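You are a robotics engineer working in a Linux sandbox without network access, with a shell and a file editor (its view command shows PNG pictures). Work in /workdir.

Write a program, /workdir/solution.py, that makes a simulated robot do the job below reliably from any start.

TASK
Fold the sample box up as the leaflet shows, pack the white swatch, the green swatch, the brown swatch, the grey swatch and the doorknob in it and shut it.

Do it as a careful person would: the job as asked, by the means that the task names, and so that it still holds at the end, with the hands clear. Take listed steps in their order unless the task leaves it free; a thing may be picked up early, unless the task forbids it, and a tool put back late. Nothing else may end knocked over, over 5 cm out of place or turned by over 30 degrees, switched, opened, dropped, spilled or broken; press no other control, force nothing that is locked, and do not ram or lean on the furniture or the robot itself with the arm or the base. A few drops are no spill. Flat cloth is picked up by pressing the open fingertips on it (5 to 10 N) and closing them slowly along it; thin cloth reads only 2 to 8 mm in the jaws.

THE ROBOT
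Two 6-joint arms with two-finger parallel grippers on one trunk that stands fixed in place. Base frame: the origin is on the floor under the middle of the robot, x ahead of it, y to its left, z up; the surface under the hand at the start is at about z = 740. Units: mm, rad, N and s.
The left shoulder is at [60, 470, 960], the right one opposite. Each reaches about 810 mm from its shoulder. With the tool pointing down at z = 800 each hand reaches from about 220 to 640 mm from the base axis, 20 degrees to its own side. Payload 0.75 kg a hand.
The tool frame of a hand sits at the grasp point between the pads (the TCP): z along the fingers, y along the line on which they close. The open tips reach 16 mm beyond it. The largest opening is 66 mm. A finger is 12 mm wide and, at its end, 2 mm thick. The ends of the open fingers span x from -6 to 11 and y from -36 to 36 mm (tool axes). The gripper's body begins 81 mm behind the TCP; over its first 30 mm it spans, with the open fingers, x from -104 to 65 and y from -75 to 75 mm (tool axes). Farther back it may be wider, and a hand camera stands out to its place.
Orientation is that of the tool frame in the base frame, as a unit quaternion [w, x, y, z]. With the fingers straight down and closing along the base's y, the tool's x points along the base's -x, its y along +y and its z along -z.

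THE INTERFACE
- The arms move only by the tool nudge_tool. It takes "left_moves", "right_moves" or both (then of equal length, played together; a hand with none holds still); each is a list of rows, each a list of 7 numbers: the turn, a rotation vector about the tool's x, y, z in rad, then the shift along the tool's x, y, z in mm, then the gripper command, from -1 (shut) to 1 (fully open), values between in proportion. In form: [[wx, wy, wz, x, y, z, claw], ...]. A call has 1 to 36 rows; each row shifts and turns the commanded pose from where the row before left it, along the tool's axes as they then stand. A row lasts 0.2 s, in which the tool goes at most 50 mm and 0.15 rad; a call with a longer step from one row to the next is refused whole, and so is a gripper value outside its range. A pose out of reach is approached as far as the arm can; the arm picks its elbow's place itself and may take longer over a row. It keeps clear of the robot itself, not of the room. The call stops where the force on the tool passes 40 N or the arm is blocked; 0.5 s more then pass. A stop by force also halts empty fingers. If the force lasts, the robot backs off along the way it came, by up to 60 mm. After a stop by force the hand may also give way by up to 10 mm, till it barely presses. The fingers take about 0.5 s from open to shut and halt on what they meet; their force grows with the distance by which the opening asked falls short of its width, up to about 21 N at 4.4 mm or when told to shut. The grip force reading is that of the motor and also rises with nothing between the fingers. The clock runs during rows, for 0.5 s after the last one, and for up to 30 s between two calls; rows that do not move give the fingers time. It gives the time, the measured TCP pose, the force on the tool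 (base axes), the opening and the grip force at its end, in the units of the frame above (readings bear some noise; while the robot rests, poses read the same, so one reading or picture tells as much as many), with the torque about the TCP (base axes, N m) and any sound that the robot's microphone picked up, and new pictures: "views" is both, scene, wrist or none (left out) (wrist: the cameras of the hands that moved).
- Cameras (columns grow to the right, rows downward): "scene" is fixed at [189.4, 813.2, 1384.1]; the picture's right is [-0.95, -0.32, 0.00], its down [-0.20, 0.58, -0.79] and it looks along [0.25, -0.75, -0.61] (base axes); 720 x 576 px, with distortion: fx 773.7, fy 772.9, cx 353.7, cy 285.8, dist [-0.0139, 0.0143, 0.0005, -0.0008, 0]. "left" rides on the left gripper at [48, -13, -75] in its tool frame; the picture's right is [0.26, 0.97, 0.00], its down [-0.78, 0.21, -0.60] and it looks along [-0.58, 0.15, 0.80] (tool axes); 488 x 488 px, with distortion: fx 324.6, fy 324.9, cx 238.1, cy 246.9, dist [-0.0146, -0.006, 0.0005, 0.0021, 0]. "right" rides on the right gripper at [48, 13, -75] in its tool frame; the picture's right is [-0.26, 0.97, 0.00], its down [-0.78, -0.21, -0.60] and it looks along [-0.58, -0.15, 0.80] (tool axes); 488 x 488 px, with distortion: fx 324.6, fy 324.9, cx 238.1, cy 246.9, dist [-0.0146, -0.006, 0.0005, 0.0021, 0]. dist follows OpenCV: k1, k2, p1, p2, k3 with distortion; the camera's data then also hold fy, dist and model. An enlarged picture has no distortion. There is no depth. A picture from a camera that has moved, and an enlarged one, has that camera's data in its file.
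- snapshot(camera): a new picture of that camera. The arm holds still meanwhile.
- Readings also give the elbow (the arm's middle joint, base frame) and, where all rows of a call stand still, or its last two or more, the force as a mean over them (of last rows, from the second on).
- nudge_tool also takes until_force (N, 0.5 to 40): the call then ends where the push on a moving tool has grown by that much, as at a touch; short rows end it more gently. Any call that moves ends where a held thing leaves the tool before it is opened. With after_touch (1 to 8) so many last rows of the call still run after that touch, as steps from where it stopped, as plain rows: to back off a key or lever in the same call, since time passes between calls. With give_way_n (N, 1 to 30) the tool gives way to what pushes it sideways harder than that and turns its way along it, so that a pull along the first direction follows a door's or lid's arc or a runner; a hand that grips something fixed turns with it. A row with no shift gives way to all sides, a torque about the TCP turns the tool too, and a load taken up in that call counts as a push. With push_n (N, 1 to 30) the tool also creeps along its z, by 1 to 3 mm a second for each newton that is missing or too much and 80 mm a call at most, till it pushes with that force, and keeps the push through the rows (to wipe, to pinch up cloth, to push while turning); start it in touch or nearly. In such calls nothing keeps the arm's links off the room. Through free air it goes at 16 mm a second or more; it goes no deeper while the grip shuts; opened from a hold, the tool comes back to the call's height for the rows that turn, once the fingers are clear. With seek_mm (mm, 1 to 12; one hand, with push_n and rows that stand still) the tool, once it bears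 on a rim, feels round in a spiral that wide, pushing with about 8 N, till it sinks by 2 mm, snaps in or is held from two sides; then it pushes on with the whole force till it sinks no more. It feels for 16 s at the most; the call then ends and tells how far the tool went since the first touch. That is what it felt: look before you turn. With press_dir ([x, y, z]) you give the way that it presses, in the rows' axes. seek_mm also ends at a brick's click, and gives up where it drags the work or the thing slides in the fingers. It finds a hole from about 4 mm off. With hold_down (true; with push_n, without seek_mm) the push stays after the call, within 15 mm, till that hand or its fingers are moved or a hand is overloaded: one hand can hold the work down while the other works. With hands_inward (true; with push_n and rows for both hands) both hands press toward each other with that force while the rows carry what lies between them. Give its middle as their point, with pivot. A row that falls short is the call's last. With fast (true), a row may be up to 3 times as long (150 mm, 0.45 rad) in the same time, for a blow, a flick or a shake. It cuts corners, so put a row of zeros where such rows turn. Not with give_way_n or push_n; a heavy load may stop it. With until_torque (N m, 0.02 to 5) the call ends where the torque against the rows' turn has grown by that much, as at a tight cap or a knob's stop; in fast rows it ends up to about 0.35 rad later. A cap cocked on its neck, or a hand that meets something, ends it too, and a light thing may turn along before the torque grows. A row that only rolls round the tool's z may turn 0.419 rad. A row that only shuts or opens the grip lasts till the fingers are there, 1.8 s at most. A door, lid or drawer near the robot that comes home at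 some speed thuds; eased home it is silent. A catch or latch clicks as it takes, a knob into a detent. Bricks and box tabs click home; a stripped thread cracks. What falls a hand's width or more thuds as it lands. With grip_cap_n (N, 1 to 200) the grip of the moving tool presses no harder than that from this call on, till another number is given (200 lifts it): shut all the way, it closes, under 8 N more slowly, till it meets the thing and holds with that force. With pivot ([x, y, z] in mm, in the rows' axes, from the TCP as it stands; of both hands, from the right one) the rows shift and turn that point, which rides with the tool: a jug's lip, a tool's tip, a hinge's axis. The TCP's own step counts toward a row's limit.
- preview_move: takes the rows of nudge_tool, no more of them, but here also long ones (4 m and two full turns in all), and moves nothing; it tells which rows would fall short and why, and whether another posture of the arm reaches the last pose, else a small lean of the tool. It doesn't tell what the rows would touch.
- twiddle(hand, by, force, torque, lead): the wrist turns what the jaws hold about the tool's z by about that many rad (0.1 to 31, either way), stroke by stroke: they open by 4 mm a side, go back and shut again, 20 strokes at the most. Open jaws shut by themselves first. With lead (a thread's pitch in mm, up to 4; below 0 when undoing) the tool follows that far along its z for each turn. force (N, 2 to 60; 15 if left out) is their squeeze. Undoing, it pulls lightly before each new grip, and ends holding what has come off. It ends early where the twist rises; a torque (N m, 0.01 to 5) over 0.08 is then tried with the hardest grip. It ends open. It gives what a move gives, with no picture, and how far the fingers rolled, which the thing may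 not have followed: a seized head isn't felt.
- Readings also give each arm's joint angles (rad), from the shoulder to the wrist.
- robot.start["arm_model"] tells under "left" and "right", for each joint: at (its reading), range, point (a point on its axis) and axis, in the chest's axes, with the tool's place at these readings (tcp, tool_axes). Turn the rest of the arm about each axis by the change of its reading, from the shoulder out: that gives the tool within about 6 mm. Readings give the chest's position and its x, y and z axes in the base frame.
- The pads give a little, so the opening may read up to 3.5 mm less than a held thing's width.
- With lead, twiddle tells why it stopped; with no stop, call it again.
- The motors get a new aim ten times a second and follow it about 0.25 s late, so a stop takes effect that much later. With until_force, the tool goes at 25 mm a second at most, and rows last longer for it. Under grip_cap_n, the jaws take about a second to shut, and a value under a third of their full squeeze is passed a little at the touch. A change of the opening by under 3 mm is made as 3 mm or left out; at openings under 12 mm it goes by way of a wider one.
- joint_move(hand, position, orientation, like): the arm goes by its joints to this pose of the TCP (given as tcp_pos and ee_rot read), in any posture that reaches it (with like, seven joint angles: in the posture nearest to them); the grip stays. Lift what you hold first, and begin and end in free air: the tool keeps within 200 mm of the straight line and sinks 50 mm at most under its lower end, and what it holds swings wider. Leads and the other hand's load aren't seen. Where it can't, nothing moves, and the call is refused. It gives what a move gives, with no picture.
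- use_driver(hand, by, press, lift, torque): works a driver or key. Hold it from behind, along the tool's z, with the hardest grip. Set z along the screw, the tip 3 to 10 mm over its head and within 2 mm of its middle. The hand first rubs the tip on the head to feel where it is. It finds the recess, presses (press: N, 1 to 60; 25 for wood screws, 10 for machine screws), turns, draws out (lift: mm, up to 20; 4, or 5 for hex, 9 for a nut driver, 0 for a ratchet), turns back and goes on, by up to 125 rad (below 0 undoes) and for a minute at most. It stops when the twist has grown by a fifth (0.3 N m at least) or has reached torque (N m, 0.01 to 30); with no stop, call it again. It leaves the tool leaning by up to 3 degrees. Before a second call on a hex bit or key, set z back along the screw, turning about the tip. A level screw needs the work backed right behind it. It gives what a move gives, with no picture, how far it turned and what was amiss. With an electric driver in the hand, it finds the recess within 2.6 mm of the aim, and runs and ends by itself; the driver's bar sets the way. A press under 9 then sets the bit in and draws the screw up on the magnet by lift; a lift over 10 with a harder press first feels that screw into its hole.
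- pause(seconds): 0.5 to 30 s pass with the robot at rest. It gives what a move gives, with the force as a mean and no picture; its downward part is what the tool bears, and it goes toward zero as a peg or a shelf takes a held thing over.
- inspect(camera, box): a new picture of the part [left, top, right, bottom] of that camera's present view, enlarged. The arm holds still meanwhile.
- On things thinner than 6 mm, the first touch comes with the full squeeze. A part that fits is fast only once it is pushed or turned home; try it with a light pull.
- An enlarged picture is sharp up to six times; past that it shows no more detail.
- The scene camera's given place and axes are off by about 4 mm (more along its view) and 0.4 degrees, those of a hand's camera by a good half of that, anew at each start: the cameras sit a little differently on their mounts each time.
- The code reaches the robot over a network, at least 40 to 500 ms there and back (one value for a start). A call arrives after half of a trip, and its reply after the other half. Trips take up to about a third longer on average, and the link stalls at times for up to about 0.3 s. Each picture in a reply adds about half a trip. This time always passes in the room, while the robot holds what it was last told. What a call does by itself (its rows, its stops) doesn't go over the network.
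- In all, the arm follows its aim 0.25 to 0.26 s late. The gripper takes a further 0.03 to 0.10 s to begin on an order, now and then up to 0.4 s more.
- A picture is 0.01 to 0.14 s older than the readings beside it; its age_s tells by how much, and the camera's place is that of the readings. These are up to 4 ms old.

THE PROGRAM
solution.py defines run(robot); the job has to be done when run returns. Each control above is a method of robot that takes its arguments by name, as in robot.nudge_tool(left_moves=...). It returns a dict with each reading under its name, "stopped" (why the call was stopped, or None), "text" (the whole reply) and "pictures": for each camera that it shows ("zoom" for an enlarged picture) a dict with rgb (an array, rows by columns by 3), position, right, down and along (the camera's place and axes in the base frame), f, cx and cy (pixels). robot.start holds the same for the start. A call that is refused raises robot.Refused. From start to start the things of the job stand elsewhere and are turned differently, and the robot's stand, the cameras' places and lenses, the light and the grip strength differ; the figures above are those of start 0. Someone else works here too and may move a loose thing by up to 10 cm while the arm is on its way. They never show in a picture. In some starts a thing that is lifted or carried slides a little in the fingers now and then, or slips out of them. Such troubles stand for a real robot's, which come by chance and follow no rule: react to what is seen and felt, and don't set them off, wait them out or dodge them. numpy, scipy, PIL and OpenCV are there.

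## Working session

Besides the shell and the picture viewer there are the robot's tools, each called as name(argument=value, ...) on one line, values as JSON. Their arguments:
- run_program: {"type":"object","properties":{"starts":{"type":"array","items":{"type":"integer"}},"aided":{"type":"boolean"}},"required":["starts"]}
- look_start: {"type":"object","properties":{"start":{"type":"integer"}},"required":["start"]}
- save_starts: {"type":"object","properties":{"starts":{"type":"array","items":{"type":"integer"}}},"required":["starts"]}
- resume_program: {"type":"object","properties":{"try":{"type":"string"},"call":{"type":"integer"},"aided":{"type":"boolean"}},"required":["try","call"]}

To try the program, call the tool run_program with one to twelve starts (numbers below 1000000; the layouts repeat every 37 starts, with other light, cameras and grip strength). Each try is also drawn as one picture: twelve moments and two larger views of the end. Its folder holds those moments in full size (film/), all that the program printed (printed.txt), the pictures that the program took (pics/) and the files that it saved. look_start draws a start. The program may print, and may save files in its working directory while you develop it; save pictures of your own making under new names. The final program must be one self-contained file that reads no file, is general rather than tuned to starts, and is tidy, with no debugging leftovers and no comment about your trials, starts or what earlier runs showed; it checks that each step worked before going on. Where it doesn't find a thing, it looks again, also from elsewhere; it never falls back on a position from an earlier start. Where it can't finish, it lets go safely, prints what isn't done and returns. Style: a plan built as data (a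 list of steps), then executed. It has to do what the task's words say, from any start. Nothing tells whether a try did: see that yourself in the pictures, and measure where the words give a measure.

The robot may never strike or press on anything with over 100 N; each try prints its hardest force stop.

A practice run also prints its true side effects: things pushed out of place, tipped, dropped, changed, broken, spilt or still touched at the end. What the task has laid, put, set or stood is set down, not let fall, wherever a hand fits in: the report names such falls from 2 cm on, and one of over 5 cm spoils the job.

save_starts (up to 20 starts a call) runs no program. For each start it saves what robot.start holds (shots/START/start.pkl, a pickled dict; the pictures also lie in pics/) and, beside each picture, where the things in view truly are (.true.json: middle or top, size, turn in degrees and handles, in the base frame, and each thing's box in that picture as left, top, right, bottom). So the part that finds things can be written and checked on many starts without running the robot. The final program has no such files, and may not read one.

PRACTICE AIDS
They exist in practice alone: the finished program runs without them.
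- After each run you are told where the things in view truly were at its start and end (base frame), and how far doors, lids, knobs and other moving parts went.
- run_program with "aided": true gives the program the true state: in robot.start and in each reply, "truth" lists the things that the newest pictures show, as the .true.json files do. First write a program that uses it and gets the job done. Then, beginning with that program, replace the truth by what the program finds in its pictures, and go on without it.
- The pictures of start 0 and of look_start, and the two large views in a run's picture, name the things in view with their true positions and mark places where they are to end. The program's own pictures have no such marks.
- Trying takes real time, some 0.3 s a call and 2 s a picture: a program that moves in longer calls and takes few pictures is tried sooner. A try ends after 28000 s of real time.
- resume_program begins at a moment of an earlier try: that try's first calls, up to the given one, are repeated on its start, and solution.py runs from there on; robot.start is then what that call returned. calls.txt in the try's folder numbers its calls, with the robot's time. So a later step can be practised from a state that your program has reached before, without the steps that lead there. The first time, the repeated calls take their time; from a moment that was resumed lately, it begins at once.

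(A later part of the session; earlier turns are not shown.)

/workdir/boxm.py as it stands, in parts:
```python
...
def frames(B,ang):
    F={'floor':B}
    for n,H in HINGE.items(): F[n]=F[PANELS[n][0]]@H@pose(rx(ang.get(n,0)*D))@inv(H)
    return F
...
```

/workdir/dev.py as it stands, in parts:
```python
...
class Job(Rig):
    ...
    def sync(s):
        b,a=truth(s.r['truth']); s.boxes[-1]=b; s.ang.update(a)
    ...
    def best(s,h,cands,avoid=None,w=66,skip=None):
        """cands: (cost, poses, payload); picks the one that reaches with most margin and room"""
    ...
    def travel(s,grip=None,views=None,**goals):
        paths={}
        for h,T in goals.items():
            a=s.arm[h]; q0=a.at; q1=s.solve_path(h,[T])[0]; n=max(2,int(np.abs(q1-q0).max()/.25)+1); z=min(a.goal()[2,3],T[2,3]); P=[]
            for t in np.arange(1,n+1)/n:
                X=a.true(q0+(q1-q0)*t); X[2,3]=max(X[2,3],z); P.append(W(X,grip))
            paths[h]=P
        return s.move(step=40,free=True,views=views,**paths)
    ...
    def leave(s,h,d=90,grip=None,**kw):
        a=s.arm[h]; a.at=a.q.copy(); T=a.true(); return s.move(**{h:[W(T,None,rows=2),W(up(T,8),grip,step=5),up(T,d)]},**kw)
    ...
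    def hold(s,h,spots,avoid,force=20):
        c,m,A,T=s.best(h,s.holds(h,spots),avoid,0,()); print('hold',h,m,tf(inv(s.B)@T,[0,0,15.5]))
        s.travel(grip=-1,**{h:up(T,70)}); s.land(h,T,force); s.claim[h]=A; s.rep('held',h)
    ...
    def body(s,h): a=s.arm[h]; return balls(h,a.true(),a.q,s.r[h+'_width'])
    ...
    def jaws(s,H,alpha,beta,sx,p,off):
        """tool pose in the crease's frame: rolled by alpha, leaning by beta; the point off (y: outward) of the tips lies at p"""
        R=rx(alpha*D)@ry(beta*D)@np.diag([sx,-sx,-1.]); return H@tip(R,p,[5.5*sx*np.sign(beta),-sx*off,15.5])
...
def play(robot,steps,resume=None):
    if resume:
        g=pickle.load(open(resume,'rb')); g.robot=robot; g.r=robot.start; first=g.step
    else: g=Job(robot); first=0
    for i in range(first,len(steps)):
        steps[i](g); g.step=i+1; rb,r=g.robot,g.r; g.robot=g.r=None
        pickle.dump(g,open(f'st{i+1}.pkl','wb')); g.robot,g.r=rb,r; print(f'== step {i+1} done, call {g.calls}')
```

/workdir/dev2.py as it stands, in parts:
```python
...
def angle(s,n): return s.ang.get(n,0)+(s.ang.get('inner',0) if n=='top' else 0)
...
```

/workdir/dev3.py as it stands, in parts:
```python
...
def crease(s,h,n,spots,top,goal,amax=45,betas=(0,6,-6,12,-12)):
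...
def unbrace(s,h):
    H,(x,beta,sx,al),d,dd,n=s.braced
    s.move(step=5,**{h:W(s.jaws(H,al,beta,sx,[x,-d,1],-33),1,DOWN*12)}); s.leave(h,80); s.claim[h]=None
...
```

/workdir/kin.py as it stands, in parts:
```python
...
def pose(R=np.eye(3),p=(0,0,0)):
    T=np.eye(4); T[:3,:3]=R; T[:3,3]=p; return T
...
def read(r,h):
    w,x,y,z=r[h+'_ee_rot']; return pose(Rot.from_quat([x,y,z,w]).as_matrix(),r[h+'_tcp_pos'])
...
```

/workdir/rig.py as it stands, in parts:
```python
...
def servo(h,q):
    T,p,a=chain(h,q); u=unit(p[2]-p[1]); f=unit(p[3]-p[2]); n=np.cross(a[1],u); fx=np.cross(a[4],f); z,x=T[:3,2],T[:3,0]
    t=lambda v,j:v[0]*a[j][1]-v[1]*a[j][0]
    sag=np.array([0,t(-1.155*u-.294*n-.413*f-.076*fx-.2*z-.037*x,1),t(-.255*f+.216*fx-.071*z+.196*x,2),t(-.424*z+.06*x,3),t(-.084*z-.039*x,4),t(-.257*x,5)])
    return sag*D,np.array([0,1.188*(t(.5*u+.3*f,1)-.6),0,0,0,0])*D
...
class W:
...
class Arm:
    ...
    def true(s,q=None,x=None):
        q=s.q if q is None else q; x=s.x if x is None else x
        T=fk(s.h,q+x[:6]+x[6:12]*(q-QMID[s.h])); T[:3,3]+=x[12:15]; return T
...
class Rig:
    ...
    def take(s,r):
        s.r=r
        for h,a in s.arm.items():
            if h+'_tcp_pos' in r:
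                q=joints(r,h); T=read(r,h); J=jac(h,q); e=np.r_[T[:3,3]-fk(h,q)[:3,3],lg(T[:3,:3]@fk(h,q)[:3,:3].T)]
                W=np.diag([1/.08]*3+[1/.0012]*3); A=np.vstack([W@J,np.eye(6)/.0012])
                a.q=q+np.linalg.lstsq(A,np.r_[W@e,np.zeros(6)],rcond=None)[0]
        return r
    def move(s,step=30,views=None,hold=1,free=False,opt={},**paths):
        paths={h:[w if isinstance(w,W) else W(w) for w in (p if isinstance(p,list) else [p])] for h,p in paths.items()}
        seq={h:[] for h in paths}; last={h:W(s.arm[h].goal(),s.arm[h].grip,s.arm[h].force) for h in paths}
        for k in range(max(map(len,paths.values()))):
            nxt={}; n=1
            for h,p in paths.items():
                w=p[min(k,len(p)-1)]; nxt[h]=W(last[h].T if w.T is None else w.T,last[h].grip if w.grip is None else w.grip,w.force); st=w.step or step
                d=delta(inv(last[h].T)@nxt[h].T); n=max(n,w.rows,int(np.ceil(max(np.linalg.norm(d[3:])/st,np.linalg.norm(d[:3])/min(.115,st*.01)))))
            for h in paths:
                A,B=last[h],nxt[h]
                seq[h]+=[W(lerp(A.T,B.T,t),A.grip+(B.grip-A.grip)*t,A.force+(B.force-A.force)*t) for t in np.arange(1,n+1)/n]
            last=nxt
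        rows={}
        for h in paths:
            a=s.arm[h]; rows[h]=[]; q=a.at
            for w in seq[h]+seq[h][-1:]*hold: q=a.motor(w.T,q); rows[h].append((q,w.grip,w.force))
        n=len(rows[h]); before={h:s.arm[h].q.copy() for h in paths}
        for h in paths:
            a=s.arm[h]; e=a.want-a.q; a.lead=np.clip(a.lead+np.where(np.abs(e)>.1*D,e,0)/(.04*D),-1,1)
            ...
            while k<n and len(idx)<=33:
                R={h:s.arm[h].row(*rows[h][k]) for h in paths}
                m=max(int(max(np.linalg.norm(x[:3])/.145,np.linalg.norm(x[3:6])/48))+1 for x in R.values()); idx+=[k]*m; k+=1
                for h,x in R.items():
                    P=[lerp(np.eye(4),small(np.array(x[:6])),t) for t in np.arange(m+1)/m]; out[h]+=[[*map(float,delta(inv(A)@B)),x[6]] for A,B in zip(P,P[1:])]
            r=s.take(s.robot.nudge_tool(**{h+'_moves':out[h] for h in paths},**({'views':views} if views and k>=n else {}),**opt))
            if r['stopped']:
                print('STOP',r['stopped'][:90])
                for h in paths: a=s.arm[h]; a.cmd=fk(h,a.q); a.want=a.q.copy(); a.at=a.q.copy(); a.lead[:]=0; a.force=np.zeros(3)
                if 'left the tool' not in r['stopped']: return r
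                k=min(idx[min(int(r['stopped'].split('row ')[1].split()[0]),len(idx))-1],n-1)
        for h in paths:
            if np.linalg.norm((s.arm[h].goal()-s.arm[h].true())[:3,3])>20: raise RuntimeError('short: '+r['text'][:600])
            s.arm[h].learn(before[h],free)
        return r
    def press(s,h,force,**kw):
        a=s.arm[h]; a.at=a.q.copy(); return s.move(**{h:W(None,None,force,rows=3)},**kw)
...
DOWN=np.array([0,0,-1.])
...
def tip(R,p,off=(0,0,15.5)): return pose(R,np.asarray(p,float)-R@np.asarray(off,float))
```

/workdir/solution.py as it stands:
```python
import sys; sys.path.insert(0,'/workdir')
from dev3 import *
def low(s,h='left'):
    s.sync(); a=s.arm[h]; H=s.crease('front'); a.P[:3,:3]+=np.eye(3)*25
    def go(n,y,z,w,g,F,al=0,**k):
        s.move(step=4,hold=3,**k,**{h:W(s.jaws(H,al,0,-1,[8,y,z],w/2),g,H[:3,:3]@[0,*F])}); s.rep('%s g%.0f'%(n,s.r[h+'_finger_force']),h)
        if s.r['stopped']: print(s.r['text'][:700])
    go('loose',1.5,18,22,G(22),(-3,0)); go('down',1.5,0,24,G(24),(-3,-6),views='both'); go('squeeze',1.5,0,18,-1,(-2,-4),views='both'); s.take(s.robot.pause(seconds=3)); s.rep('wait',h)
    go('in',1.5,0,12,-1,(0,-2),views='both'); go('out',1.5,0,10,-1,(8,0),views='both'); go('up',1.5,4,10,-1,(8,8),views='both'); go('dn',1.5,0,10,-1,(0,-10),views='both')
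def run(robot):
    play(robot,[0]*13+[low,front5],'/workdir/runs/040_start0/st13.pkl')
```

View /tmp/a.png

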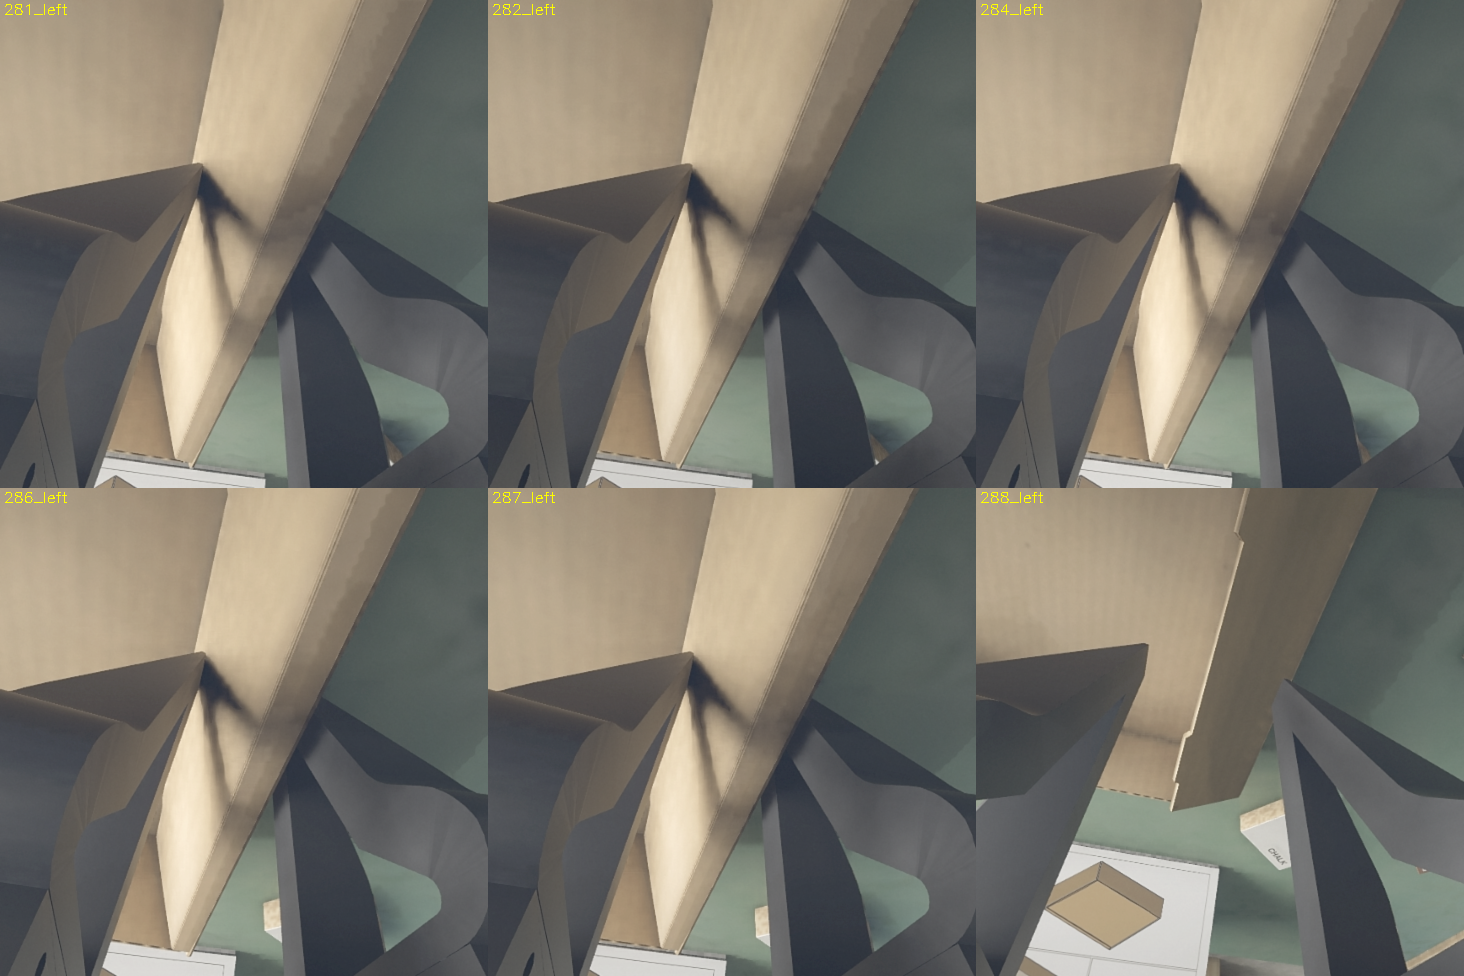

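```bash
cd /workdir; grep -h -o "stopped in row[^\"]*" runs/*/printed.txt runs/*/calls.txt | cut -c1-400 | sed 's/row [0-9]*/row N/' | sort | uniq -c | sort -rn | head; cat runs/029_start0/printed.txt | head -30; cat runs/038_start0/printed.txt | head -20; cat runs/038_start0/solution.py; head -c 600 runs/040_start0/calls.txt
```

```text
      4 stopped in row N (left hand): the force on the tool passed its limit at 40 N (the readings are from after the
      3 stopped in row N (left hand): the held thing left the tool; the commanded pose is now the measured one
      3 stopped in row N (left hand): the held thing left the tool; the commanded pose is now the 
      2 stopped in row N (right hand): the force on the tool passed its limit at 46 N (the readings are from after the
      2 stopped in row N (left hand): the force on the tool passed its limit at 40 N (the readings are from after the 
      2 stopped in row N (left hand): the force on the tool passed its limit at 40 N (the readings
      2 stopped in row N (left hand): the force on the tool changed by as much as was asked; the commanded pose now lies on the row's line, as far along as the tool got
      1 stopped in row N (right hand): the held thing left the tool; the commanded pose is now the measured one
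      1 stopped in row N (right hand): the force on the tool passed its limit at 40 N (the readings are from after th
      1 stopped in row N (left hand): the held thing left the tool; the commanded pose is now the
ear near front ear (33, 45, 60) -1
hold right (31, 34, 76) [   0. -200.    4.]
held [  -0. -201.    7.] w0 f[ 0 -1 14] box[420, 52, 742] y-1 t0 nS=78
 pinched [-108.  131.   14.] w2 f[-1  1  4] box[419, 53, 742] y0 t0 nFE=-1 nS=89
 turned [-74.  62.  14.] w2 f[-7 10  2] box[419, 53, 742] y0 t0 nFE=130 nS=90
 set box[419, 53, 742] y0 t0 nFE=76 nS=79
== step 4 done, call 55
ear near back ear (18, 45, 60) -1
hold left (27, 31, 45) [  0.  115.    3.3]
held [ -1. 116.   1.] w0 f[-1  1 15] box[419, 53, 742] y0 t0 nFE=76 nS=79
 pinched [-106. -130.   14.] w2 f[3 3 5] box[419, 53, 741] y-1 t0 nBE=-1 nFE=76 nS=88
 turned [-73. -59.  15.] w2 f[0 0 4] box[419, 53, 741] y-1 t0 nBE=130 nS=88 nFE=76
 set box[419, 53, 742] y-1 t0 nBE=76 nFE=76 nS=79
== step 5 done, call 69
shift (30, 22, 60)
pinched [-110.  -20.   26.] w2 f[ 5 -9  0] box[420, 52, 742] y0 t0 nS=79 nBE=76 nFE=76
moved [-128.  -24.   27.] w2 f[-4 10  1] box[397, 68, 742] y10 t0 nS=79 nBE=76 nFE=76 B=-0
shifted box[397, 68, 742] y10 t0 nS=79 nBE=76 nFE=76
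fold far side (14, -9, 60) (-70, 0, -1) reach 551 back 0.7
  25 d10: shut w61/61 up w59/60 al18 tip[-9.4  2.1] f[11. 20.] g6 th 25 set 8
  57 d9: shut w60/59 up w53/55 al41 tip[-8.4  2.4] f[ 4. 27.] g6 th 58 set 28
STOP stopped in row 27 (left hand): the held thing left the tool; the commanded pose is now the measured one
  131 d10: shut w53/54 up w5/8 al46 tip[-4.6  2.1] f[-2.  1.] g3 th 128 set 73
done box[391, 65, 742] y11 t0 fFE=-1 fS=73 F=1 nFE=76 nS=79
== step 6 done, call 102
ear far front ear (24, 45, 60) 1
hold right (28, 34, 130) [  -0. -200.    4.]
held [   0. -200.    7.] w0 f[ 0  1 14] box[391, 65, 742] y11 t0 fFE=-1 fS=73 nBE=75
 pinched [108. 128.  16.] w2 f[ 3 -3  5] box[391, 65, 742] y11 t0 F=1 fS=90
 turned [77. 63. 16.] w2 f[-8 11  2] box[391, 65, 742] y11 t0 fFE=130 fS=90 F=1 nBE=75
shift (33, 18, 60, 99)
pinched [-112.   -0.   24.] w2 f[-1  1  4] box[400, 12, 742] y-14 t0 nS=78 nBE=75 nFE=75 fBE=74 fFE=75
moved [-125.   38.   26.] w2 f[ 5 -8 -4] box[400, 80, 743] y0 t1 nS=78 nBE=75 nFE=75 fBE=74 fFE=75
shifted box[399, 80, 742] y0 t0 nS=78 nBE=75 nFE=75 fFE=75 fBE=74
crease top (14, -8, 60, 99) (-15, 0, 1) reach 391 back 0.0
  48 d4: shut w60/61 up w57/59 al39 tip[-4.5  1.3] f[11. 26.] g6 th 47 set 12 [1. 0.] 13.0
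  61 d4: shut w59/60 up w55/56 al44 tip[-5.7  1.6] f[12. 28.] g6 th 62 set 23 [ 0. -1.] 23.2
  72 d8: shut w58/60 up w52/54 al42 tip[-8.1  1.4] f[11. 27.] g6 th 73 set 33 [ 1. -1.] 32.1
  120 d12: shut w58/61 up w18/25 al44 tip[-11.1   1.2] f[10. 20.] g0 th 121 set 61 [ 1. -1.] 60.1
done box[402, 77, 742] y0 t0 I=1 T=60 nFE=75 fFE=75 nS=78 fS=79 fBE=74
== step 9 done, call 189
front lift (15, 44, 60, 99) -1
hold right (21, 25, 33, 24) [  0.  -75.    6.7]
held [  2. -75.   7.] w0 f[ 0  1 19] box[402, 78, 741] y0 t0 I=1 fBE=74 T=60 nFE=75 fFE=75 fS=79
 pinched [ -1. 160.  29.] w2 f[0 0 2] box[402, 78, 741] y0 t0 I=1 T=60 fBE=74 nFE=75 fFE=75 fS=79
 turned [ 1. 89. 75.] w2 f[-10  16   2] box[403, 77, 743] y0 t1 I=0 B=1 T=65 F=65 fBE=74 nFE=81 fFE=82 fS=75
 set box[403, 77, 741] y0 t0 fBE=74 T=58 fS=75 nS=74 F=36 nFE=76
== step 10 done, call 201
roll (30, 31, 85, 99) -1
 roll [  0. 105.  45.] [  6. 119.  44.] w66 f[-11  16  10] box[405, 75, 741] y-1 t0 T=58 F=22 fBE=74 nBE=75 fFE=75 nFE=76 fS=75
import sys; sys.path.insert(0,'/workdir')
from dev3 import *
def run(robot):
    play(robot,[0]*8+[
      lambda g:(g.shift('left','near side',np.array([400,80,0])),crease(g,'left','top',[0,-15,15],160,55)),
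      lambda g:lift(g,'left',[(0,-60),(0,-75)]),
      lambda g:roll3(g,'left'),
      ],'/workdir/runs/037_start0/st8.pkl')
1 2.2 s nudge_tool
2 5.9 s nudge_tool
3 9.3 s nudge_tool
4 14.1 s nudge_tool
5 15.9 s nudge_tool
6 20.6 s nudge_tool
7 22.4 s nudge_tool
8 25.3 s nudge_tool
9 30.4 s nudge_tool
10 32.9 s nudge_tool
11 36.0 s nudge_tool
12 40.6 s nudge_tool
13 41.9 s nudge_tool
14 43.6 s nudge_tool
15 45.0 s nudge_tool
16 46.5 s nudge_tool
17 47.8 s nudge_tool
18 49.0 s nudge_tool
19 50.7 s nudge_tool
20 53.0 s nudge_tool
21 56.7 s pause
22 58.6 s nudge_tool
23 60.3 s nudge_tool
24 64.6 s nudge_tool
25 68.3 s pause
26 71.5 s nudge_tool
27 73.4 s nudge_tool
28 79.0 s nudge_tool
29 82.7 s pause
30 86.2 s nudge_to
```

```bash
cd /workdir; python3 - <<'E'
import re
s=open('rig.py').read()
s=s.replace("""for h in paths: a=s.arm[h]; a.cmd=fk(h,a.q); a.want=a.q.copy(); a.at=a.q.copy(); a.lead[:]=0; a.force=np.zeros(3)""",
"""for h in paths:
                    a=s.arm[h]; sag,extra=servo(h,a.q); a.cmd=fk(h,a.q+np.sign(sag)*np.maximum(np.abs(sag)-a.play-extra,0)); a.want=a.q.copy(); a.at=a.q.copy(); a.lead[:]=0; a.force=np.zeros(3)
                    a.P[:6,:6]+=np.diag([5.]*3+[.7*D]*3)**2""")
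open('rig.py','w').write(s)
E
cat > dev4.py <<'E'
from dev3 import *
def inner_pose(s,sx,x,F,T,V,d,al=None):
    E=frames(s.B,{'front':F,'top':T,'inner':V-T})['inner']@HINGE['inner']
    R=s.crease('front')[:3,:3]@rx((F+V-90 if al is None else al)*D)@np.diag([sx,-sx,-1.])
    return tip(R,tf(E,[x,d,0]))
def set_inner(s,h,x=0,press=28,amax=46):
    arm=s.arm[h]
    def path(sx):
        T,V=s.ang['top'],angle(s,'top'); P=[inner_pose(s,sx,x,0,T,V,14)]
        P+=[inner_pose(s,sx,x,0,T*(1-t),V+(85-V)*t,14-4*t) for t in np.linspace(0,1,5)[1:]]
        return [P[0]@pose(p=[0,0,-55])]+P+[inner_pose(s,sx,x,0,0,90+amax,1)]
    _,m,A,sx=s.best(h,[(0,path(sx),sx) for sx in(1,-1)],s.claim[OTHER[h]],20); print('inner',m,sx)
    s.travel(grip=-.2,views='wrist',**{h:path(sx)[0]}); s.sync(); P=path(sx); H=s.crease('front')
    s.move(step=15,free=True,**{h:P[1]}); s.move(hold=2,opt=dict(grip_cap_n=200),**{h:W(None,-1,rows=3)}); s.rep(' pinched',h)
    s.move(step=6,**{h:[W(T,-1,DOWN*(4+2*i)) for i,T in enumerate(P[2:-1])]}); s.rep(' flat',h)
    s.move(step=4,**{h:W(inner_pose(s,sx,x,0,0,88,1),-.8,DOWN*12)}); s.rep(' down',h); s.press(h,DOWN*press); s.rep(' pressed',h)
    p=tf(inv(H)@arm.true(),[0,0,15.5]); o=pose(p=H[:3,:3]@[0,0,p[2]-1.5])
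    for V in (110,125,90+amax):
        s.move(step=6,views='both',**{h:W(o@inner_pose(s,sx,x,0,0,V,1.5),-1,DOWN*press)}); s.rep(' roll %d'%V,h)
    s.take(s.robot.pause(seconds=5)); s.rep(' held',h)
    s.move(step=10,views='both',**{h:[W(o@inner_pose(s,sx,x,0,0,90,1.5),-1,DOWN*10),W(None,-.3,DOWN*3,rows=3)]}); s.rep(' back',h)
    s.leave(h,70,views='wrist'); s.sync(); s.rep(' set')
E
cat > solution.py <<'E'
import sys; sys.path.insert(0,'/workdir')
from dev4 import *
def run(robot):
    play(robot,[0]*9+[lambda g:(g.sync(),set_inner(g,'left'))],'/workdir/runs/038_start0/st9.pkl')
E
```

```text
(no output)
```

resume_program(try="038_start0", call=189, aided=true)

```text
start 0: the program ran to its end; ended at 537 s after 13 calls; force stops 0; side effects: none; picture: runs/042_start0/film.png
truly, at the start (base frame, mm): sample box middle [403.0, 48.0, 741.0], turned 162.0 degrees; white swatch middle [587.0, 275.0, 749.0], turned 50.0 degrees; sample box inside top [402.0, 47.0, 743.0], turned 162.0 degrees; green swatch middle [374.0, 354.0, 749.0], turned -99.0 degrees; brown swatch middle [550.0, 411.0, 749.0], turned 48.0 degrees; grey swatch middle [320.0, -428.0, 749.0], turned -66.0 degrees; doorknob middle [465.0, -490.0, 751.0], turned -36.0 degrees; sample box back wall middle [367.0, -63.0, 741.0], turned to -0.0 degrees (shut 90.0, open 0.0); sample box right front ear middle [313.0, 200.0, 741.0], turned to -0.0 degrees (shut 90.0, open 0.0); sample box lid middle [333.0, -170.0, 741.0], turned to 0.0 degrees (shut 90.0, open 0.0); sample box right side middle [277.0, 89.0, 741.0], turned to 0.0 degrees (shut 90.0, open 0.0); sample box right back ear middle [241.0, -23.0, 741.0], turned to 0.0 degrees (shut 90.0, open 0.0); sample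 box right lid wing middle [216.0, -136.0, 741.0], turned to 0.0 degrees (shut 90.0, open 0.0); sample box front wall middle [439.0, 160.0, 741.0], turned to -0.0 degrees (shut 90.0, open 0.0); sample box wall top middle [447.0, 187.0, 741.0], turned to -0.0 degrees (shut 90.0, open 0.0); sample box inner wall middle [456.0, 214.0, 741.0], turned to -0.0 degrees (shut 90.0, open 0.0)
truly, at the end (base frame, mm): sample box middle [403.0, 77.0, 742.0], turned 180.0 degrees; white swatch middle [587.0, 275.0, 749.0], turned 50.0 degrees; sample box inside top [403.0, 75.0, 743.0], turned 180.0 degrees; green swatch middle [374.0, 354.0, 749.0], turned -99.0 degrees; brown swatch middle [550.0, 411.0, 749.0], turned 48.0 degrees; grey swatch middle [320.0, -428.0, 749.0], turned -66.0 degrees; sample box inner wall middle [404.0, 229.0, 773.0], turned to 4.8 degrees (shut 90.0, open 0.0); sample box wall top middle [404.0, 221.0, 746.0], turned to 67.9 degrees (shut 90.0, open 0.0); sample box front wall middle [404.0, 194.0, 742.0], turned to 0.9 degrees (shut 90.0, open 0.0); sample box left front ear middle [487.0, 172.0, 772.0], turned to 75.3 degrees (shut 90.0, open 0.0); sample box right front ear middle [320.0, 173.0, 773.0], turned to 75.5 degrees (shut 90.0, open 0.0); sample box left side middle [515.0, 76.0, 767.0], turned to 79.0 degrees (shut 90.0, open 0.0); sample box right side middle [291.0, 77.0, 767.0], turned to 77.5 degrees (shut 90.0, open 0.0); sample box right back ear middle [318.0, -18.0, 772.0], turned to 74.9 degrees (shut 90.0, open 0.0); sample box lid flap middle [402.0, -260.0, 742.0], turned to 0.0 degrees (shut 90.0, open 0.0); sample box back wall middle [403.0, -40.0, 742.0], turned to -0.0 degrees (shut 90.0, open 0.0)
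truly, parts that move: sample box back wall turns from 90 (shut) to 0 (open) degrees: -0 at the start, -0 to -0 on the way, -0 at the end; sample box right front ear turns from 90 (shut) to 0 (open) degrees: -0 at the start, -0 to 76.2 on the way, 75.5 at the end; sample box lid turns from 90 (shut) to 0 (open) degrees: 0 at the start, 0 to 0 on the way, 0 at the end; sample box right side turns from 90 (shut) to 0 (open) degrees: 0 at the start, 0 to 77.5 on the way, 77.5 at the end; sample box right back ear turns from 90 (shut) to 0 (open) degrees: 0 at the start, 0 to 75.1 on the way, 74.9 at the end; sample box right lid wing turns from 90 (shut) to 0 (open) degrees: 0 at the start, 0 to 0.1 on the way, 0.1 at the end; sample box front wall turns from 90 (shut) to 0 (open) degrees: -0 at the start, -0.1 to 0.9 on the way, 0.9 at the end; sample box wall top turns from 90 (shut) to 0 (open) degrees: -0 at the start, -0 to 116 on the way, 67.9 at the end
inner (13, 7, 60, 99) -1
 pinched [  0. 152.  20.] w2 f[-6  2  3] box[401, 74, 742] y0 t0 I=1 T=59 fFE=75 nFE=75 fS=79 nS=78 nBE=75
 flat [  1. 146.  21.] w2 f[-11   6  25] box[401, 77, 742] y0 t0 I=5 T=78 fFE=75 nFE=75 fS=79 nS=78 nBE=75
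 down [ -2. 151.   1.] w6 f[-6  4 13] box[401, 82, 742] y0 t0 T=77 I=2 nFE=75 fFE=75 nS=78 fS=79 nBE=75
 pressed [ -2. 151.   0.] w7 f[-1  1 25] box[401, 82, 742] y0 t0 T=76 I=2 nFE=75 fFE=75 nS=78 fS=79 nBE=75
 roll 110 [ -2. 149.   1.] w2 f[-10   8  31] box[401, 83, 742] y0 t0 I=5 T=103 nFE=75 fFE=75 nS=78 fS=79 nBE=75 fBE=74
 roll 125 [ -2. 149.   1.] w3 f[-14  11  33] box[401, 83, 742] y0 t0 I=12 T=108 nFE=75 fFE=75 nS=78 fS=79 nBE=75 fBE=74
 roll 136 [ -2. 148.   2.] w3 f[-12  12  36] box[401, 83, 742] y0 t0 I=16 T=116 nFE=76 fFE=76 nS=78 fS=79 nBE=75 fBE=74
 held [ -2. 148.   2.] w3 f[-11  10  34] box[401, 83, 742] y0 t0 I=16 T=116 nFE=76 fFE=76 nS=78 fS=79 nBE=75 fBE=74
 back [  3. 147.   2.] w23 f[ 3 -3 -6] box[403, 81, 742] y0 t0 T=69 I=5 fFE=75 nFE=76 fS=79 nS=78 nBE=75
 set box[403, 77, 742] y0 t0 I=5 T=68 F=1 fFE=75 nFE=76 fS=79 nS=78 nBE=75
== step 10 done, call 202
```

```bash
cd /workdir; tail -n +30 runs/029_start0/printed.txt; grep -l "I=[5-9][0-9]" runs/*/printed.txt; grep -A8 "fold top" runs/*/printed.txt | cut -c1-200 | head -40
```

```text
 turned [77. 63. 16.] w2 f[-8 11  2] box[391, 65, 742] y11 t0 fFE=130 fS=90 F=1 nBE=75
 set box[391, 65, 742] y11 t0 fFE=76 fS=72 nBE=75
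== step 7 done, call 116
shift (29, 18, 60)
pinched [-110.  -20.   26.] w2 f[-3 10  2] box[391, 65, 742] y11 t0 nS=79 nBE=75 nFE=76 fS=72
moved [-109.  -25.   29.] w2 f[  2 -11  -4] box[401, 11, 743] y-14 t1 nS=78 nBE=75 nFE=76 fS=72
shifted box[401, 11, 742] y-14 t0 nS=78 nBE=75 nFE=76 fS=72
ear far back ear (12, 45, 60) 1
hold left (30, 34, 61) [  0. 115.   4.]
held [ -1. 116.   2.] w0 f[-2  1 12] box[401, 12, 742] y-14 t0 nFE=76 fFE=76 nS=78 fS=72 nBE=75
 pinched [ 107. -130.   15.] w2 f[-6 -9  2] box[401, 12, 742] y-14 t0 nFE=76 fFE=76 fW=0 fS=89
 turned [ 72. -57.  15.] w2 f[ -8 -13   1] box[401, 12, 742] y-14 t0 fBE=128 fS=89 nFE=76 fFE=76 nS=78
 set box[401, 12, 742] y-14 t0 fBE=75 nFE=76 fFE=76 fS=73 nS=78
== step 8 done, call 136
shift (30, 22, 60)
pinched [-112.    1.   24.] w2 f[-3  4  3] box[401, 13, 741] y-14 t0 nS=77 nBE=75 nFE=75 fFE=76 fBE=75
moved [-103.   -7.   26.] w2 f[-6  9  2] box[411, 29, 743] y0 t1 nS=76 nBE=75 nFE=75 B=-0 fFE=76 fBE=75
shifted box[411, 29, 742] y0 t0 nS=76 nBE=75 nFE=75 fFE=76 fBE=75
fold top (4, -9, 60) (-15, 0, 1) reach 430 back 0.0
  48 d5: shut w58/59 up w55/56 al41 tip[-6.6  1.1] f[14. 25.] g6 th 48 set 15
  64 d7: shut w57/58 up w52/54 al45 tip[-7.   1.5] f[15. 27.] g6 th 67 set 27
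  131 d8: shut w54/54 up w8/7 al46 tip[-6.8  0.9] f[16. 24.] g11 th 149 set 85
done box[414, 22, 742] y0 t0 I=71 T=14 nFE=76 fFE=76 nS=76 fS=73
== step 9 done, call 169
Traceback (most recent call last):
  File "solution.py", line 5, in run
    play(robot,[0]*3+[
    ~~~~^^^^^^^^^^^^^^
  File "/workdir/dev.py", line 151, in play
    steps[i](g); g.step=i+1; rb,r=g.robot,g.r; g.robot=g.r=None
    ~~~~~~~~^^^
  File "solution.py", line 12, in <lambda>
    lambda g:front_lift(g,'left'),
             ~~~~~~~~~~^^^^^^^^^^
  File "/workdir/dev2.py", line 99, in front_lift
    _,m,A,sx=s.best(h,[(0,[up(path(sx)[0],50)]+path(sx),sx) for sx in(1,-1)],s.claim[OTHER[h]],30); print('front lift',m,sx)
             ~~~~~~^^^^^^^^^^^^^^^^^^^^^^^^^^^^^^^^^^^^^^^^^^^^^^^^^^^^^^^^^^^^^^^^^^^^^^^^^^^^^^^
  File "/workdir/dev.py", line 37, in best
    if not out: raise RuntimeError(h+' cannot reach')
                ^^^^^^^^^^^^^^^^^^^^^^^^^^^^^^^^^^^^^
RuntimeError: left cannot reach
runs/029_start0/printed.txt
runs/030_start0/printed.txt
runs/031_start0/printed.txt
runs/032_start0/printed.txt
runs/033_start0/printed.txt
runs/034_start0/printed.txt
runs/040_start0/printed.txt
runs/041_start0/printed.txt
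runs/022_start0/printed.txt:fold top (10, -9, 60) (-15, 0, 1) reach 404
runs/022_start0/printed.txt-  bal -0.92 tip [-15.3  -5.3  -0.7] al -2.3
runs/022_start0/printed.txt-  bal 0.51 tip [-15.5  -4.8  -0.5] al -2.7
runs/022_start0/printed.txt-  bal -1.04 tip [-15.3  -4.8  -0.7] al -2.3
runs/022_start0/printed.txt-  20: shut w57/58 up w57/58 al16/15 tip[-4.9  0.9] f[10. 26.] g11 th 20 21 set 0
runs/022_start0/printed.txt-done box[395, 52, 742] y0 t0 T=1 nS=78
runs/022_start0/printed.txt-== step 4 done, call 52
runs/022_start0/printed.txt-fold near wing (18, -10, 60) (-240, 0, -1) reach 352
runs/022_start0/printed.txt-  bal 0.52 tip [-239.2  -10.3    4.1] al -2.5
--
runs/025_start0/printed.txt:fold top (7, -9, 60) (-15, 0, 1) reach 425
runs/025_start0/printed.txt-  tip [-15.4  -4.8  -1. ] al -2.4
runs/025_start0/printed.txt-STOP stopped in row 2 (left hand): the force on the tool passed its limit at 41 N (the readings are from after the 
runs/025_start0/printed.txt-  48: shut w58/58 up w54/56 al41/42 tip[-5.   1.4] f[13. 32.] g6 th 50 50 set 17 box -3.0
runs/025_start0/printed.txt-  90: shut w44/54 up w29/39 al45/46 tip[-6.8  0.9] f[10. 23.] g0 th 12 12 set 12 box -5.0
runs/025_start0/printed.txt-STOP stopped in row 22 (left hand): the force on the tool passed its limit at 40 N (the readings are from after the
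runs/025_start0/printed.txt-  131: shut w55/56 up w48/4 al46/46 tip[-6.2  2.5] f[-5.  1.] g6 th 64 62 set 25 box -13.0
runs/025_start0/printed.txt-done box[420, 43, 742] y0 t0 I=21 T=6 F=-1 nS=78
runs/025_start0/printed.txt-== step 4 done, call 58
--
runs/026_start0/printed.txt:fold top (7, -9, 60) (-15, 0, 1) reach 425 back 0.0
runs/026_start0/printed.txt-  48 d5: shut w58/59 up w55/56 al42 tip[-6.6  1.2] f[14. 28.] g6 th 48 set 14
runs/026_start0/printed.txt-  64 d5: shut w55/57 up w52/53 al46 tip[-5.3  1.3] f[15. 29.] g6 th 65 set 25
runs/026_start0/printed.txt-STOP stopped in row 20 (left hand): the force on the tool passed its limit at 40 N (the readings are from after the
runs/026_start0/printed.txt-  131 d5: shut w50/52 up w43/4 al47 tip[-3.3  4.5] f[-7.  2.] g8 th 82 set 40
runs/026_start0/printed.txt-  131 d-0: shut w36/39 up w3/0 al45 tip[-6.8 -0.2] f[15. 21.] g12 th 138 set 83
runs/026_start0/printed.txt-done box[422, 54, 742] y-1 t0 I=13 T=70 nS=78
runs/026_start0/printed.txt-== step 4 done, call 62
runs/026_start0/printed.txt-fold near wing (14, -10, 60) (-240, 0, -1) reach 370 back 0.0
--
runs/029_start0/printed.txt:fold top (4, -9, 60) (-15, 0, 1) reach 430 back 0.0
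runs/029_start0/printed.txt-  48 d5: shut w58/59 up w55/56 al41 tip[-6.6  1.1] f[14. 25.] g6 th 48 set 15
runs/029_start0/printed.txt-  64 d7: shut w57/58 up w52/54 al45 tip[-7.   1.5] f[15. 27.] g6 th 67 set 27
runs/029_start0/printed.txt-  131 d8: shut w54/54 up w8/7 al46 tip[-6.8  0.9] f[16. 24.] g11 th 149 set 85
runs/029_start0/printed.txt-done box[414, 22, 742] y0 t0 I=71 T=14 nFE=76 fFE=76 nS=76 fS=73
runs/029_start0/printed.txt-== step 9 done, call 169
runs/029_start0/printed.txt-Traceback (most recent call last):
runs/029_start0/printed.txt-  File "<frozen runpy>", line 203, in _run_module_as_main
runs/029_start0/printed.txt-  File "<frozen runpy>", line 88, in _run_code
```

```bash
cd /workdir; for r in 030 031 032 034; do echo "--$r"; tail -n +3 runs/${r}_start0/solution.py | cut -c1-220; cut -c1-170 runs/${r}_start0/printed.txt | grep -v "^  File\|^    \|Traceback" | head -24; done
```

```text
--030
LID=[(0,-200),(0,-230),(0,-170)]; FL=[(0,115),(0,70),(0,40)]
def run(robot):
    play(robot,[0]*9+[
      lambda g:(g.shift('left','near side',np.array([420,10,-15*D])),front_lift(g,'left')),
      lambda g:fork(g,'left',LID),
      ],'/workdir/runs/029_start0/st9.pkl')
shift (29, 26, 60)
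pinched [-111.    0.   25.] w2 f[-4 10  3] box[416, 21, 742] y0 t0 nS=76 nFE=76 nBE=75 T=14 I=71 fFE=76 fBE=74
moved [-101.   18.   26.] w2 f[  4 -10  -5] box[421, 10, 742] y-14 t0 nS=76 nFE=76 nBE=75 B=-1 T=14 I=71 fFE=76 fBE=74
shifted box[421, 10, 742] y-14 t0 nS=76 nBE=75 nFE=76 I=71 T=14 fFE=76 fBE=74
RuntimeError: left cannot reach
--031
LID=[(0,-200),(0,-230),(0,-170)]; FL=[(0,115),(0,70),(0,40)]
def run(robot):
    play(robot,[0]*9+[
      lambda g:(g.shift('left','near side',np.array([400,75,0.])),front_lift(g,'left')),
      lambda g:fork(g,'left',LID),
      ],'/workdir/runs/029_start0/st9.pkl')
shift (29, 13, 60)
pinched [-113.   -0.   24.] w2 f[0 0 5] box[414, 22, 742] y0 t0 nS=76 nBE=75 nFE=76 I=71 fFE=76 fBE=74 fS=73
moved [-126.   51.   28.] w2 f[  4 -10  -6] box[400, 72, 743] y0 t1 nS=75 nBE=75 nFE=76 I=71 fFE=76 fBE=74 fS=73
shifted box[400, 72, 742] y0 t0 nS=75 nFE=76 nBE=75 I=71 fFE=76 fBE=74 fS=73
front lift (10, 53, 60) 1
 pinched [  1. 150.  25.] w2 f[-7  4  2] box[401, 71, 742] y0 t0 I=71 T=14 nFE=76 fFE=76 nS=75 fS=73 nBE=75 fBE=74
 turned [ 1. 93. 71.] w2 f[-10  13   2] box[401, 37, 763] y0 t10 I=101 F=5 T=19 nFE=76 fFE=76 nS=75 fS=73 nBE=75 fBE=74 B=5
 set box[401, 49, 742] y0 t0 I=71 nFE=75 fFE=76 T=14 nS=75 fS=73 nBE=75 fBE=74
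== step 10 done, call 180
fork (28, -3, 60) -1
hold right (32, 34, 118) [   0. -200.    4.]
held [   0. -200.    7.] w0 f[ 1  0 19] box[402, 50, 742] y0 t0 fW=0 nBE=75 fBE=74 I=71 nFE=75 fFE=76
STOP stopped in row 15 (left hand): the force on the tool passed its limit at 40 N (the readings are from after the
 fork [ 10. 132.  23.] w59 f[1 0 0] box[404, 47, 742] y-1 t0 I=61 T=12 fFE=76 nFE=75 fW=0
 fork [ 2. 73. 44.] w42 f[-6  7  2] box[398, -19, 742] y0 t0 I=64 T=12 F=1 nBE=75 fFE=76 nFE=75 nS=75
 fork [ 3. 81. 24.] w24 f[-6  7  1] box[398, -20, 742] y0 t0 I=65 T=12 F=1 nBE=75 fFE=76 nFE=75 nS=75
 fork [ 4. 85. 21.] w9 f[-3  4  3] box[398, -21, 742] y0 t0 I=66 T=12 F=1 nBE=75 fFE=76 nFE=75 nS=75
 squeezed [ 3. 86. 21.] w2 f[-6  6  2] box[398, -14, 742] y0 t0 I=74 T=15 fFE=75 nBE=75 nFE=75 nS=75
 held box[398, -14, 742] y0 t0 I=74 T=15 fFE=75 nBE=75 nFE=75 nS=75
 set box[398, -14, 742] y0 t0 I=71 nBE=75 fBE=74 T=14 fFE=75 nFE=75
== step 11 done, call 193
--032
LID=[(0,-200),(0,-230),(0,-170)]; FL=[(0,115),(0,70),(0,40)]
def run(robot):
    play(robot,[0]*9+[
      lambda g:(g.shift('left','near side',np.array([400,75,0.])),g.park('left')),lambda g:front_lift(g,'left'),
      lambda g:fork(g,'left',LID),
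      ],'/workdir/runs/029_start0/st9.pkl')
shift (29, 13, 60, 99)
pinched [-113.   -1.   27.] w2 f[  4 -10   0] box[414, 22, 742] y0 t0 nS=76 nBE=75 nFE=76 I=71 fBE=74 fFE=76 fS=73
moved [-126.   51.   27.] w2 f[ 3 -9  0] box[401, 73, 742] y0 t0 nS=76 nBE=75 nFE=76 I=71 fBE=74 fFE=76 fS=73
shifted box[401, 73, 742] y0 t0 nS=76 nFE=76 nBE=75 I=71 fFE=76 fBE=74 fS=73
== step 10 done, call 175
front lift (10, 53, 60, 99) 1
hold right (21, 25, 11, 26) [ -0.  -75.    6.7]
held [  2. -75.   7.] w0 f[-1 -2 21] box[401, 73, 741] y0 t0 fBE=74 nBE=75 fS=73 nS=76 fW=0 fFE=76
 pinched [ -2. 152.  23.] w2 f[-2  0  4] box[401, 73, 741] y0 t0 I=71 T=14 fBE=74 nBE=75 nFE=76 fFE=76 fS=73
 turned [ 1. 97. 69.] w2 f[-11  15   3] box[403, 73, 743] y-1 t1 I=59 B=1 T=15 F=64 fBE=74 nBE=75 nFE=81 fFE=79 fS=71
 set box[403, 72, 741] y-1 t0 fBE=74 nBE=75 I=63 T=13 fS=71 nS=74 F=35 nFE=76
== step 11 done, call 187
fork (29, 15, 86, 99) -1
STOP stopped in row 17 (left hand): the held thing left the tool; the commanded pose is now the measured one
 fork [  3. 109.  33.] w43 f[ 3 -1  0] box[403, 73, 741] y-1 t0 I=55 T=10 F=34 fBE=74 nBE=75 nFE=76 fS=71 nS=74
 fork [ 7. 78. 43.] w42 f[-7 10  1] box[405, 68, 749] y-2 t5 T=11 F=66 I=58 B=4 fFE=80 nFE=81 nBE=75 fS=70 nS=74
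STOP stopped in row 4 (left hand): the held thing left the tool; the commanded pose is now the measured one
 fork [ 6. 81. 25.] w24 f[ 2 -1 -3] box[406, 44, 745] y0 t2 F=52 T=11 I=57 B=2 fFE=76 nFE=76 nBE=75 fS=69 nS=74
 fork [ 6. 82. 24.] w11 f[-6  5  3] box[406, 48, 742] y-1 t0 T=9 F=66 I=36 fFE=79 nFE=81 nBE=75 fS=69 nS=73
 squeezed [ 6. 82. 24.] w8 f[ 2 -1  4] box[405, 50, 741] y-1 t0 T=10 F=70 I=28 fFE=81 nFE=82 nBE=75 fS=69 nS=73
 held box[405, 50, 741] y-1 t0 T=10 F=70 I=28 fFE=81 nFE=83 nBE=75 fS=69 nS=73
 set box[404, 36, 742] y-1 t0 I=47 T=12 fBE=74 nBE=75 F=39 fS=69 fFE=76 nFE=76 nS=73
== step 12 done, call 195
--034
def run(robot):
    play(robot,[0]*11+[
      lambda g:(g.park('left'),g.leave('right',50),g.claim.update(right=None),roll(g,'left',[(0,-30),(0,-45)])),
      ],'/workdir/runs/032_start0/st11.pkl')
roll (28, 33, 60, 99) -1
hold right (17, 28, 41, 19) [ -0.  -45.    5.9]
held [  1. -43.   7.] w0 f[ 3  4 19] box[403, 73, 741] y-1 t0 fBE=74 nBE=75 fS=71 nS=74 F=35 fFE=76 nFE=76 I=63 T=13
 roll [  0. 106.  39.] [ -0. 106.  39.] w66 f[-5  3  4] box[403, 73, 741] y-1 t0 I=63 T=13 F=35 nFE=76 fBE=74 nBE=75 fS=71 nS=74 fW=0
 roll [ 0. 82. 45.] [ 2. 85. 46.] w66 f[-4  7 -5] box[403, 73, 741] y-1 t0 I=63 T=13 F=61 nFE=79 fBE=74 nBE=75 fS=70 nS=74
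 roll [ 0. 68. 50.] [ 3. 73. 49.] w66 f[-1  7 -6] box[403, 73, 741] y-1 t0 I=63 T=12 F=83 fFE=94 nFE=88 fBE=74 nBE=75 fS=69 nS=74
 roll [ 0. 71. 40.] [ 3. 68. 48.] w61 f[-7  8 12] box[403, 72, 741] y-1 t0 I=70 T=6 F=90 fFE=104 nFE=98 fBE=74 nBE=75 fS=71 nS=74
 roll [ 0. 72. 33.] [ 3. 65. 43.] w55 f[-3  4 15] box[403, 72, 741] y-1 t0 I=75 T=6 F=92 fFE=109 nFE=101 fBE=74 nBE=75 fS=73 nS=76
 roll [ 0. 76. 25.] [ 3. 69. 38.] w50 f[-6  5 20] box[403, 72, 741] y-1 t0 I=79 T=6 F=88 fFE=104 nFE=95 fBE=74 nBE=75 fS=73 nS=76
 roll [ 0. 82. 20.] [ 3. 83. 21.] w41 f[-6  7  8] box[403, 72, 741] y-1 t0 F=74 I=81 T=10 fFE=87 nFE=85 fBE=74 nBE=75 fS=74
 roll [ 0. 87. 16.] [ 3. 85. 21.] w41 f[ 7 -5  1] box[403, 72, 741] y-1 t0 F=72 I=82 T=10 fFE=84 nFE=84 fBE=74 nBE=75 fS=74
 squeezed [ 3. 86. 21.] w40 f[-4  3 -5] box[403, 72, 742] y-1 t0 F=72 I=82 T=10 fFE=84 nFE=84 fBE=74 nBE=75 fS=74
 held box[403, 72, 742] y-1 t0 F=72 I=82 T=10 fFE=84 nFE=84 fBE=74 nBE=75 fS=74
 set box[403, 72, 741] y-1 t0 I=62 T=11 F=50 fBE=74 nBE=75 nFE=76 fFE=76 fS=73
== step 12 done, call 207
```

```bash
cd /workdir
cat >> dev4.py <<'E'
def down1(s,h='left'):
    for p in s.P[4:8]: s.move(step=7,**{h:p}); s.rep(' fork %s'%tf(inv(s.B)@p[-1].T,[0,0,15.5]).round(),h)
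    s.sync(); H=s.crease('front')
    s.move(step=5,views='both',**{h:W(s.jaws(H,0,0,-1,[0,1.5,16],14),G(27),H[:3,:3]@[0,-2,-3])}); s.rep('upright',h)
    unbrace(s,OTHER[h]); s.sync(); s.hold(OTHER[h],[(0,20),(0,0),(-20,20),(0,-20)],s.body(h),32); s.sync()
def click(s,h='left'):
    a=s.arm[h]; H=s.crease('front')
    def go(n,y,z,w,g,F,al=0,wait=0,**k):
        s.move(step=4,hold=3,**k,**{h:W(s.jaws(H,al,0,-1,[0,y,z],w/2),g,H[:3,:3]@[0,*F])})
        if wait: s.take(s.robot.pause(seconds=wait))
        s.rep('%s g%.0f'%(n,s.r[h+'_finger_force']),h)
    go('down',1.5,2,29,G(29),(-2,-6),views='both'); go('squeeze',1.5,2.5,22,-1,(0,0),wait=3)
    go('lift',1.5,3,20,-1,(0,10),wait=3); go('out',1.5,3,16,-1,(10,10),wait=3,views='both'); go('out',1.5,3,12,-1,(20,10),wait=3,views='both');go('out',1.5,3,10,-1,(22,16),wait=3,views='both'); go('dn',1.5,1,10,-1,(0,-8),views='both')
E
cat > solution.py <<'E'
import sys; sys.path.insert(0,'/workdir')
from dev4 import *
def run(robot):
    play(robot,[0]*12+[down1,click,front5],'/workdir/runs/040_start0/st12.pkl')
E
```

```text
(no output)
```

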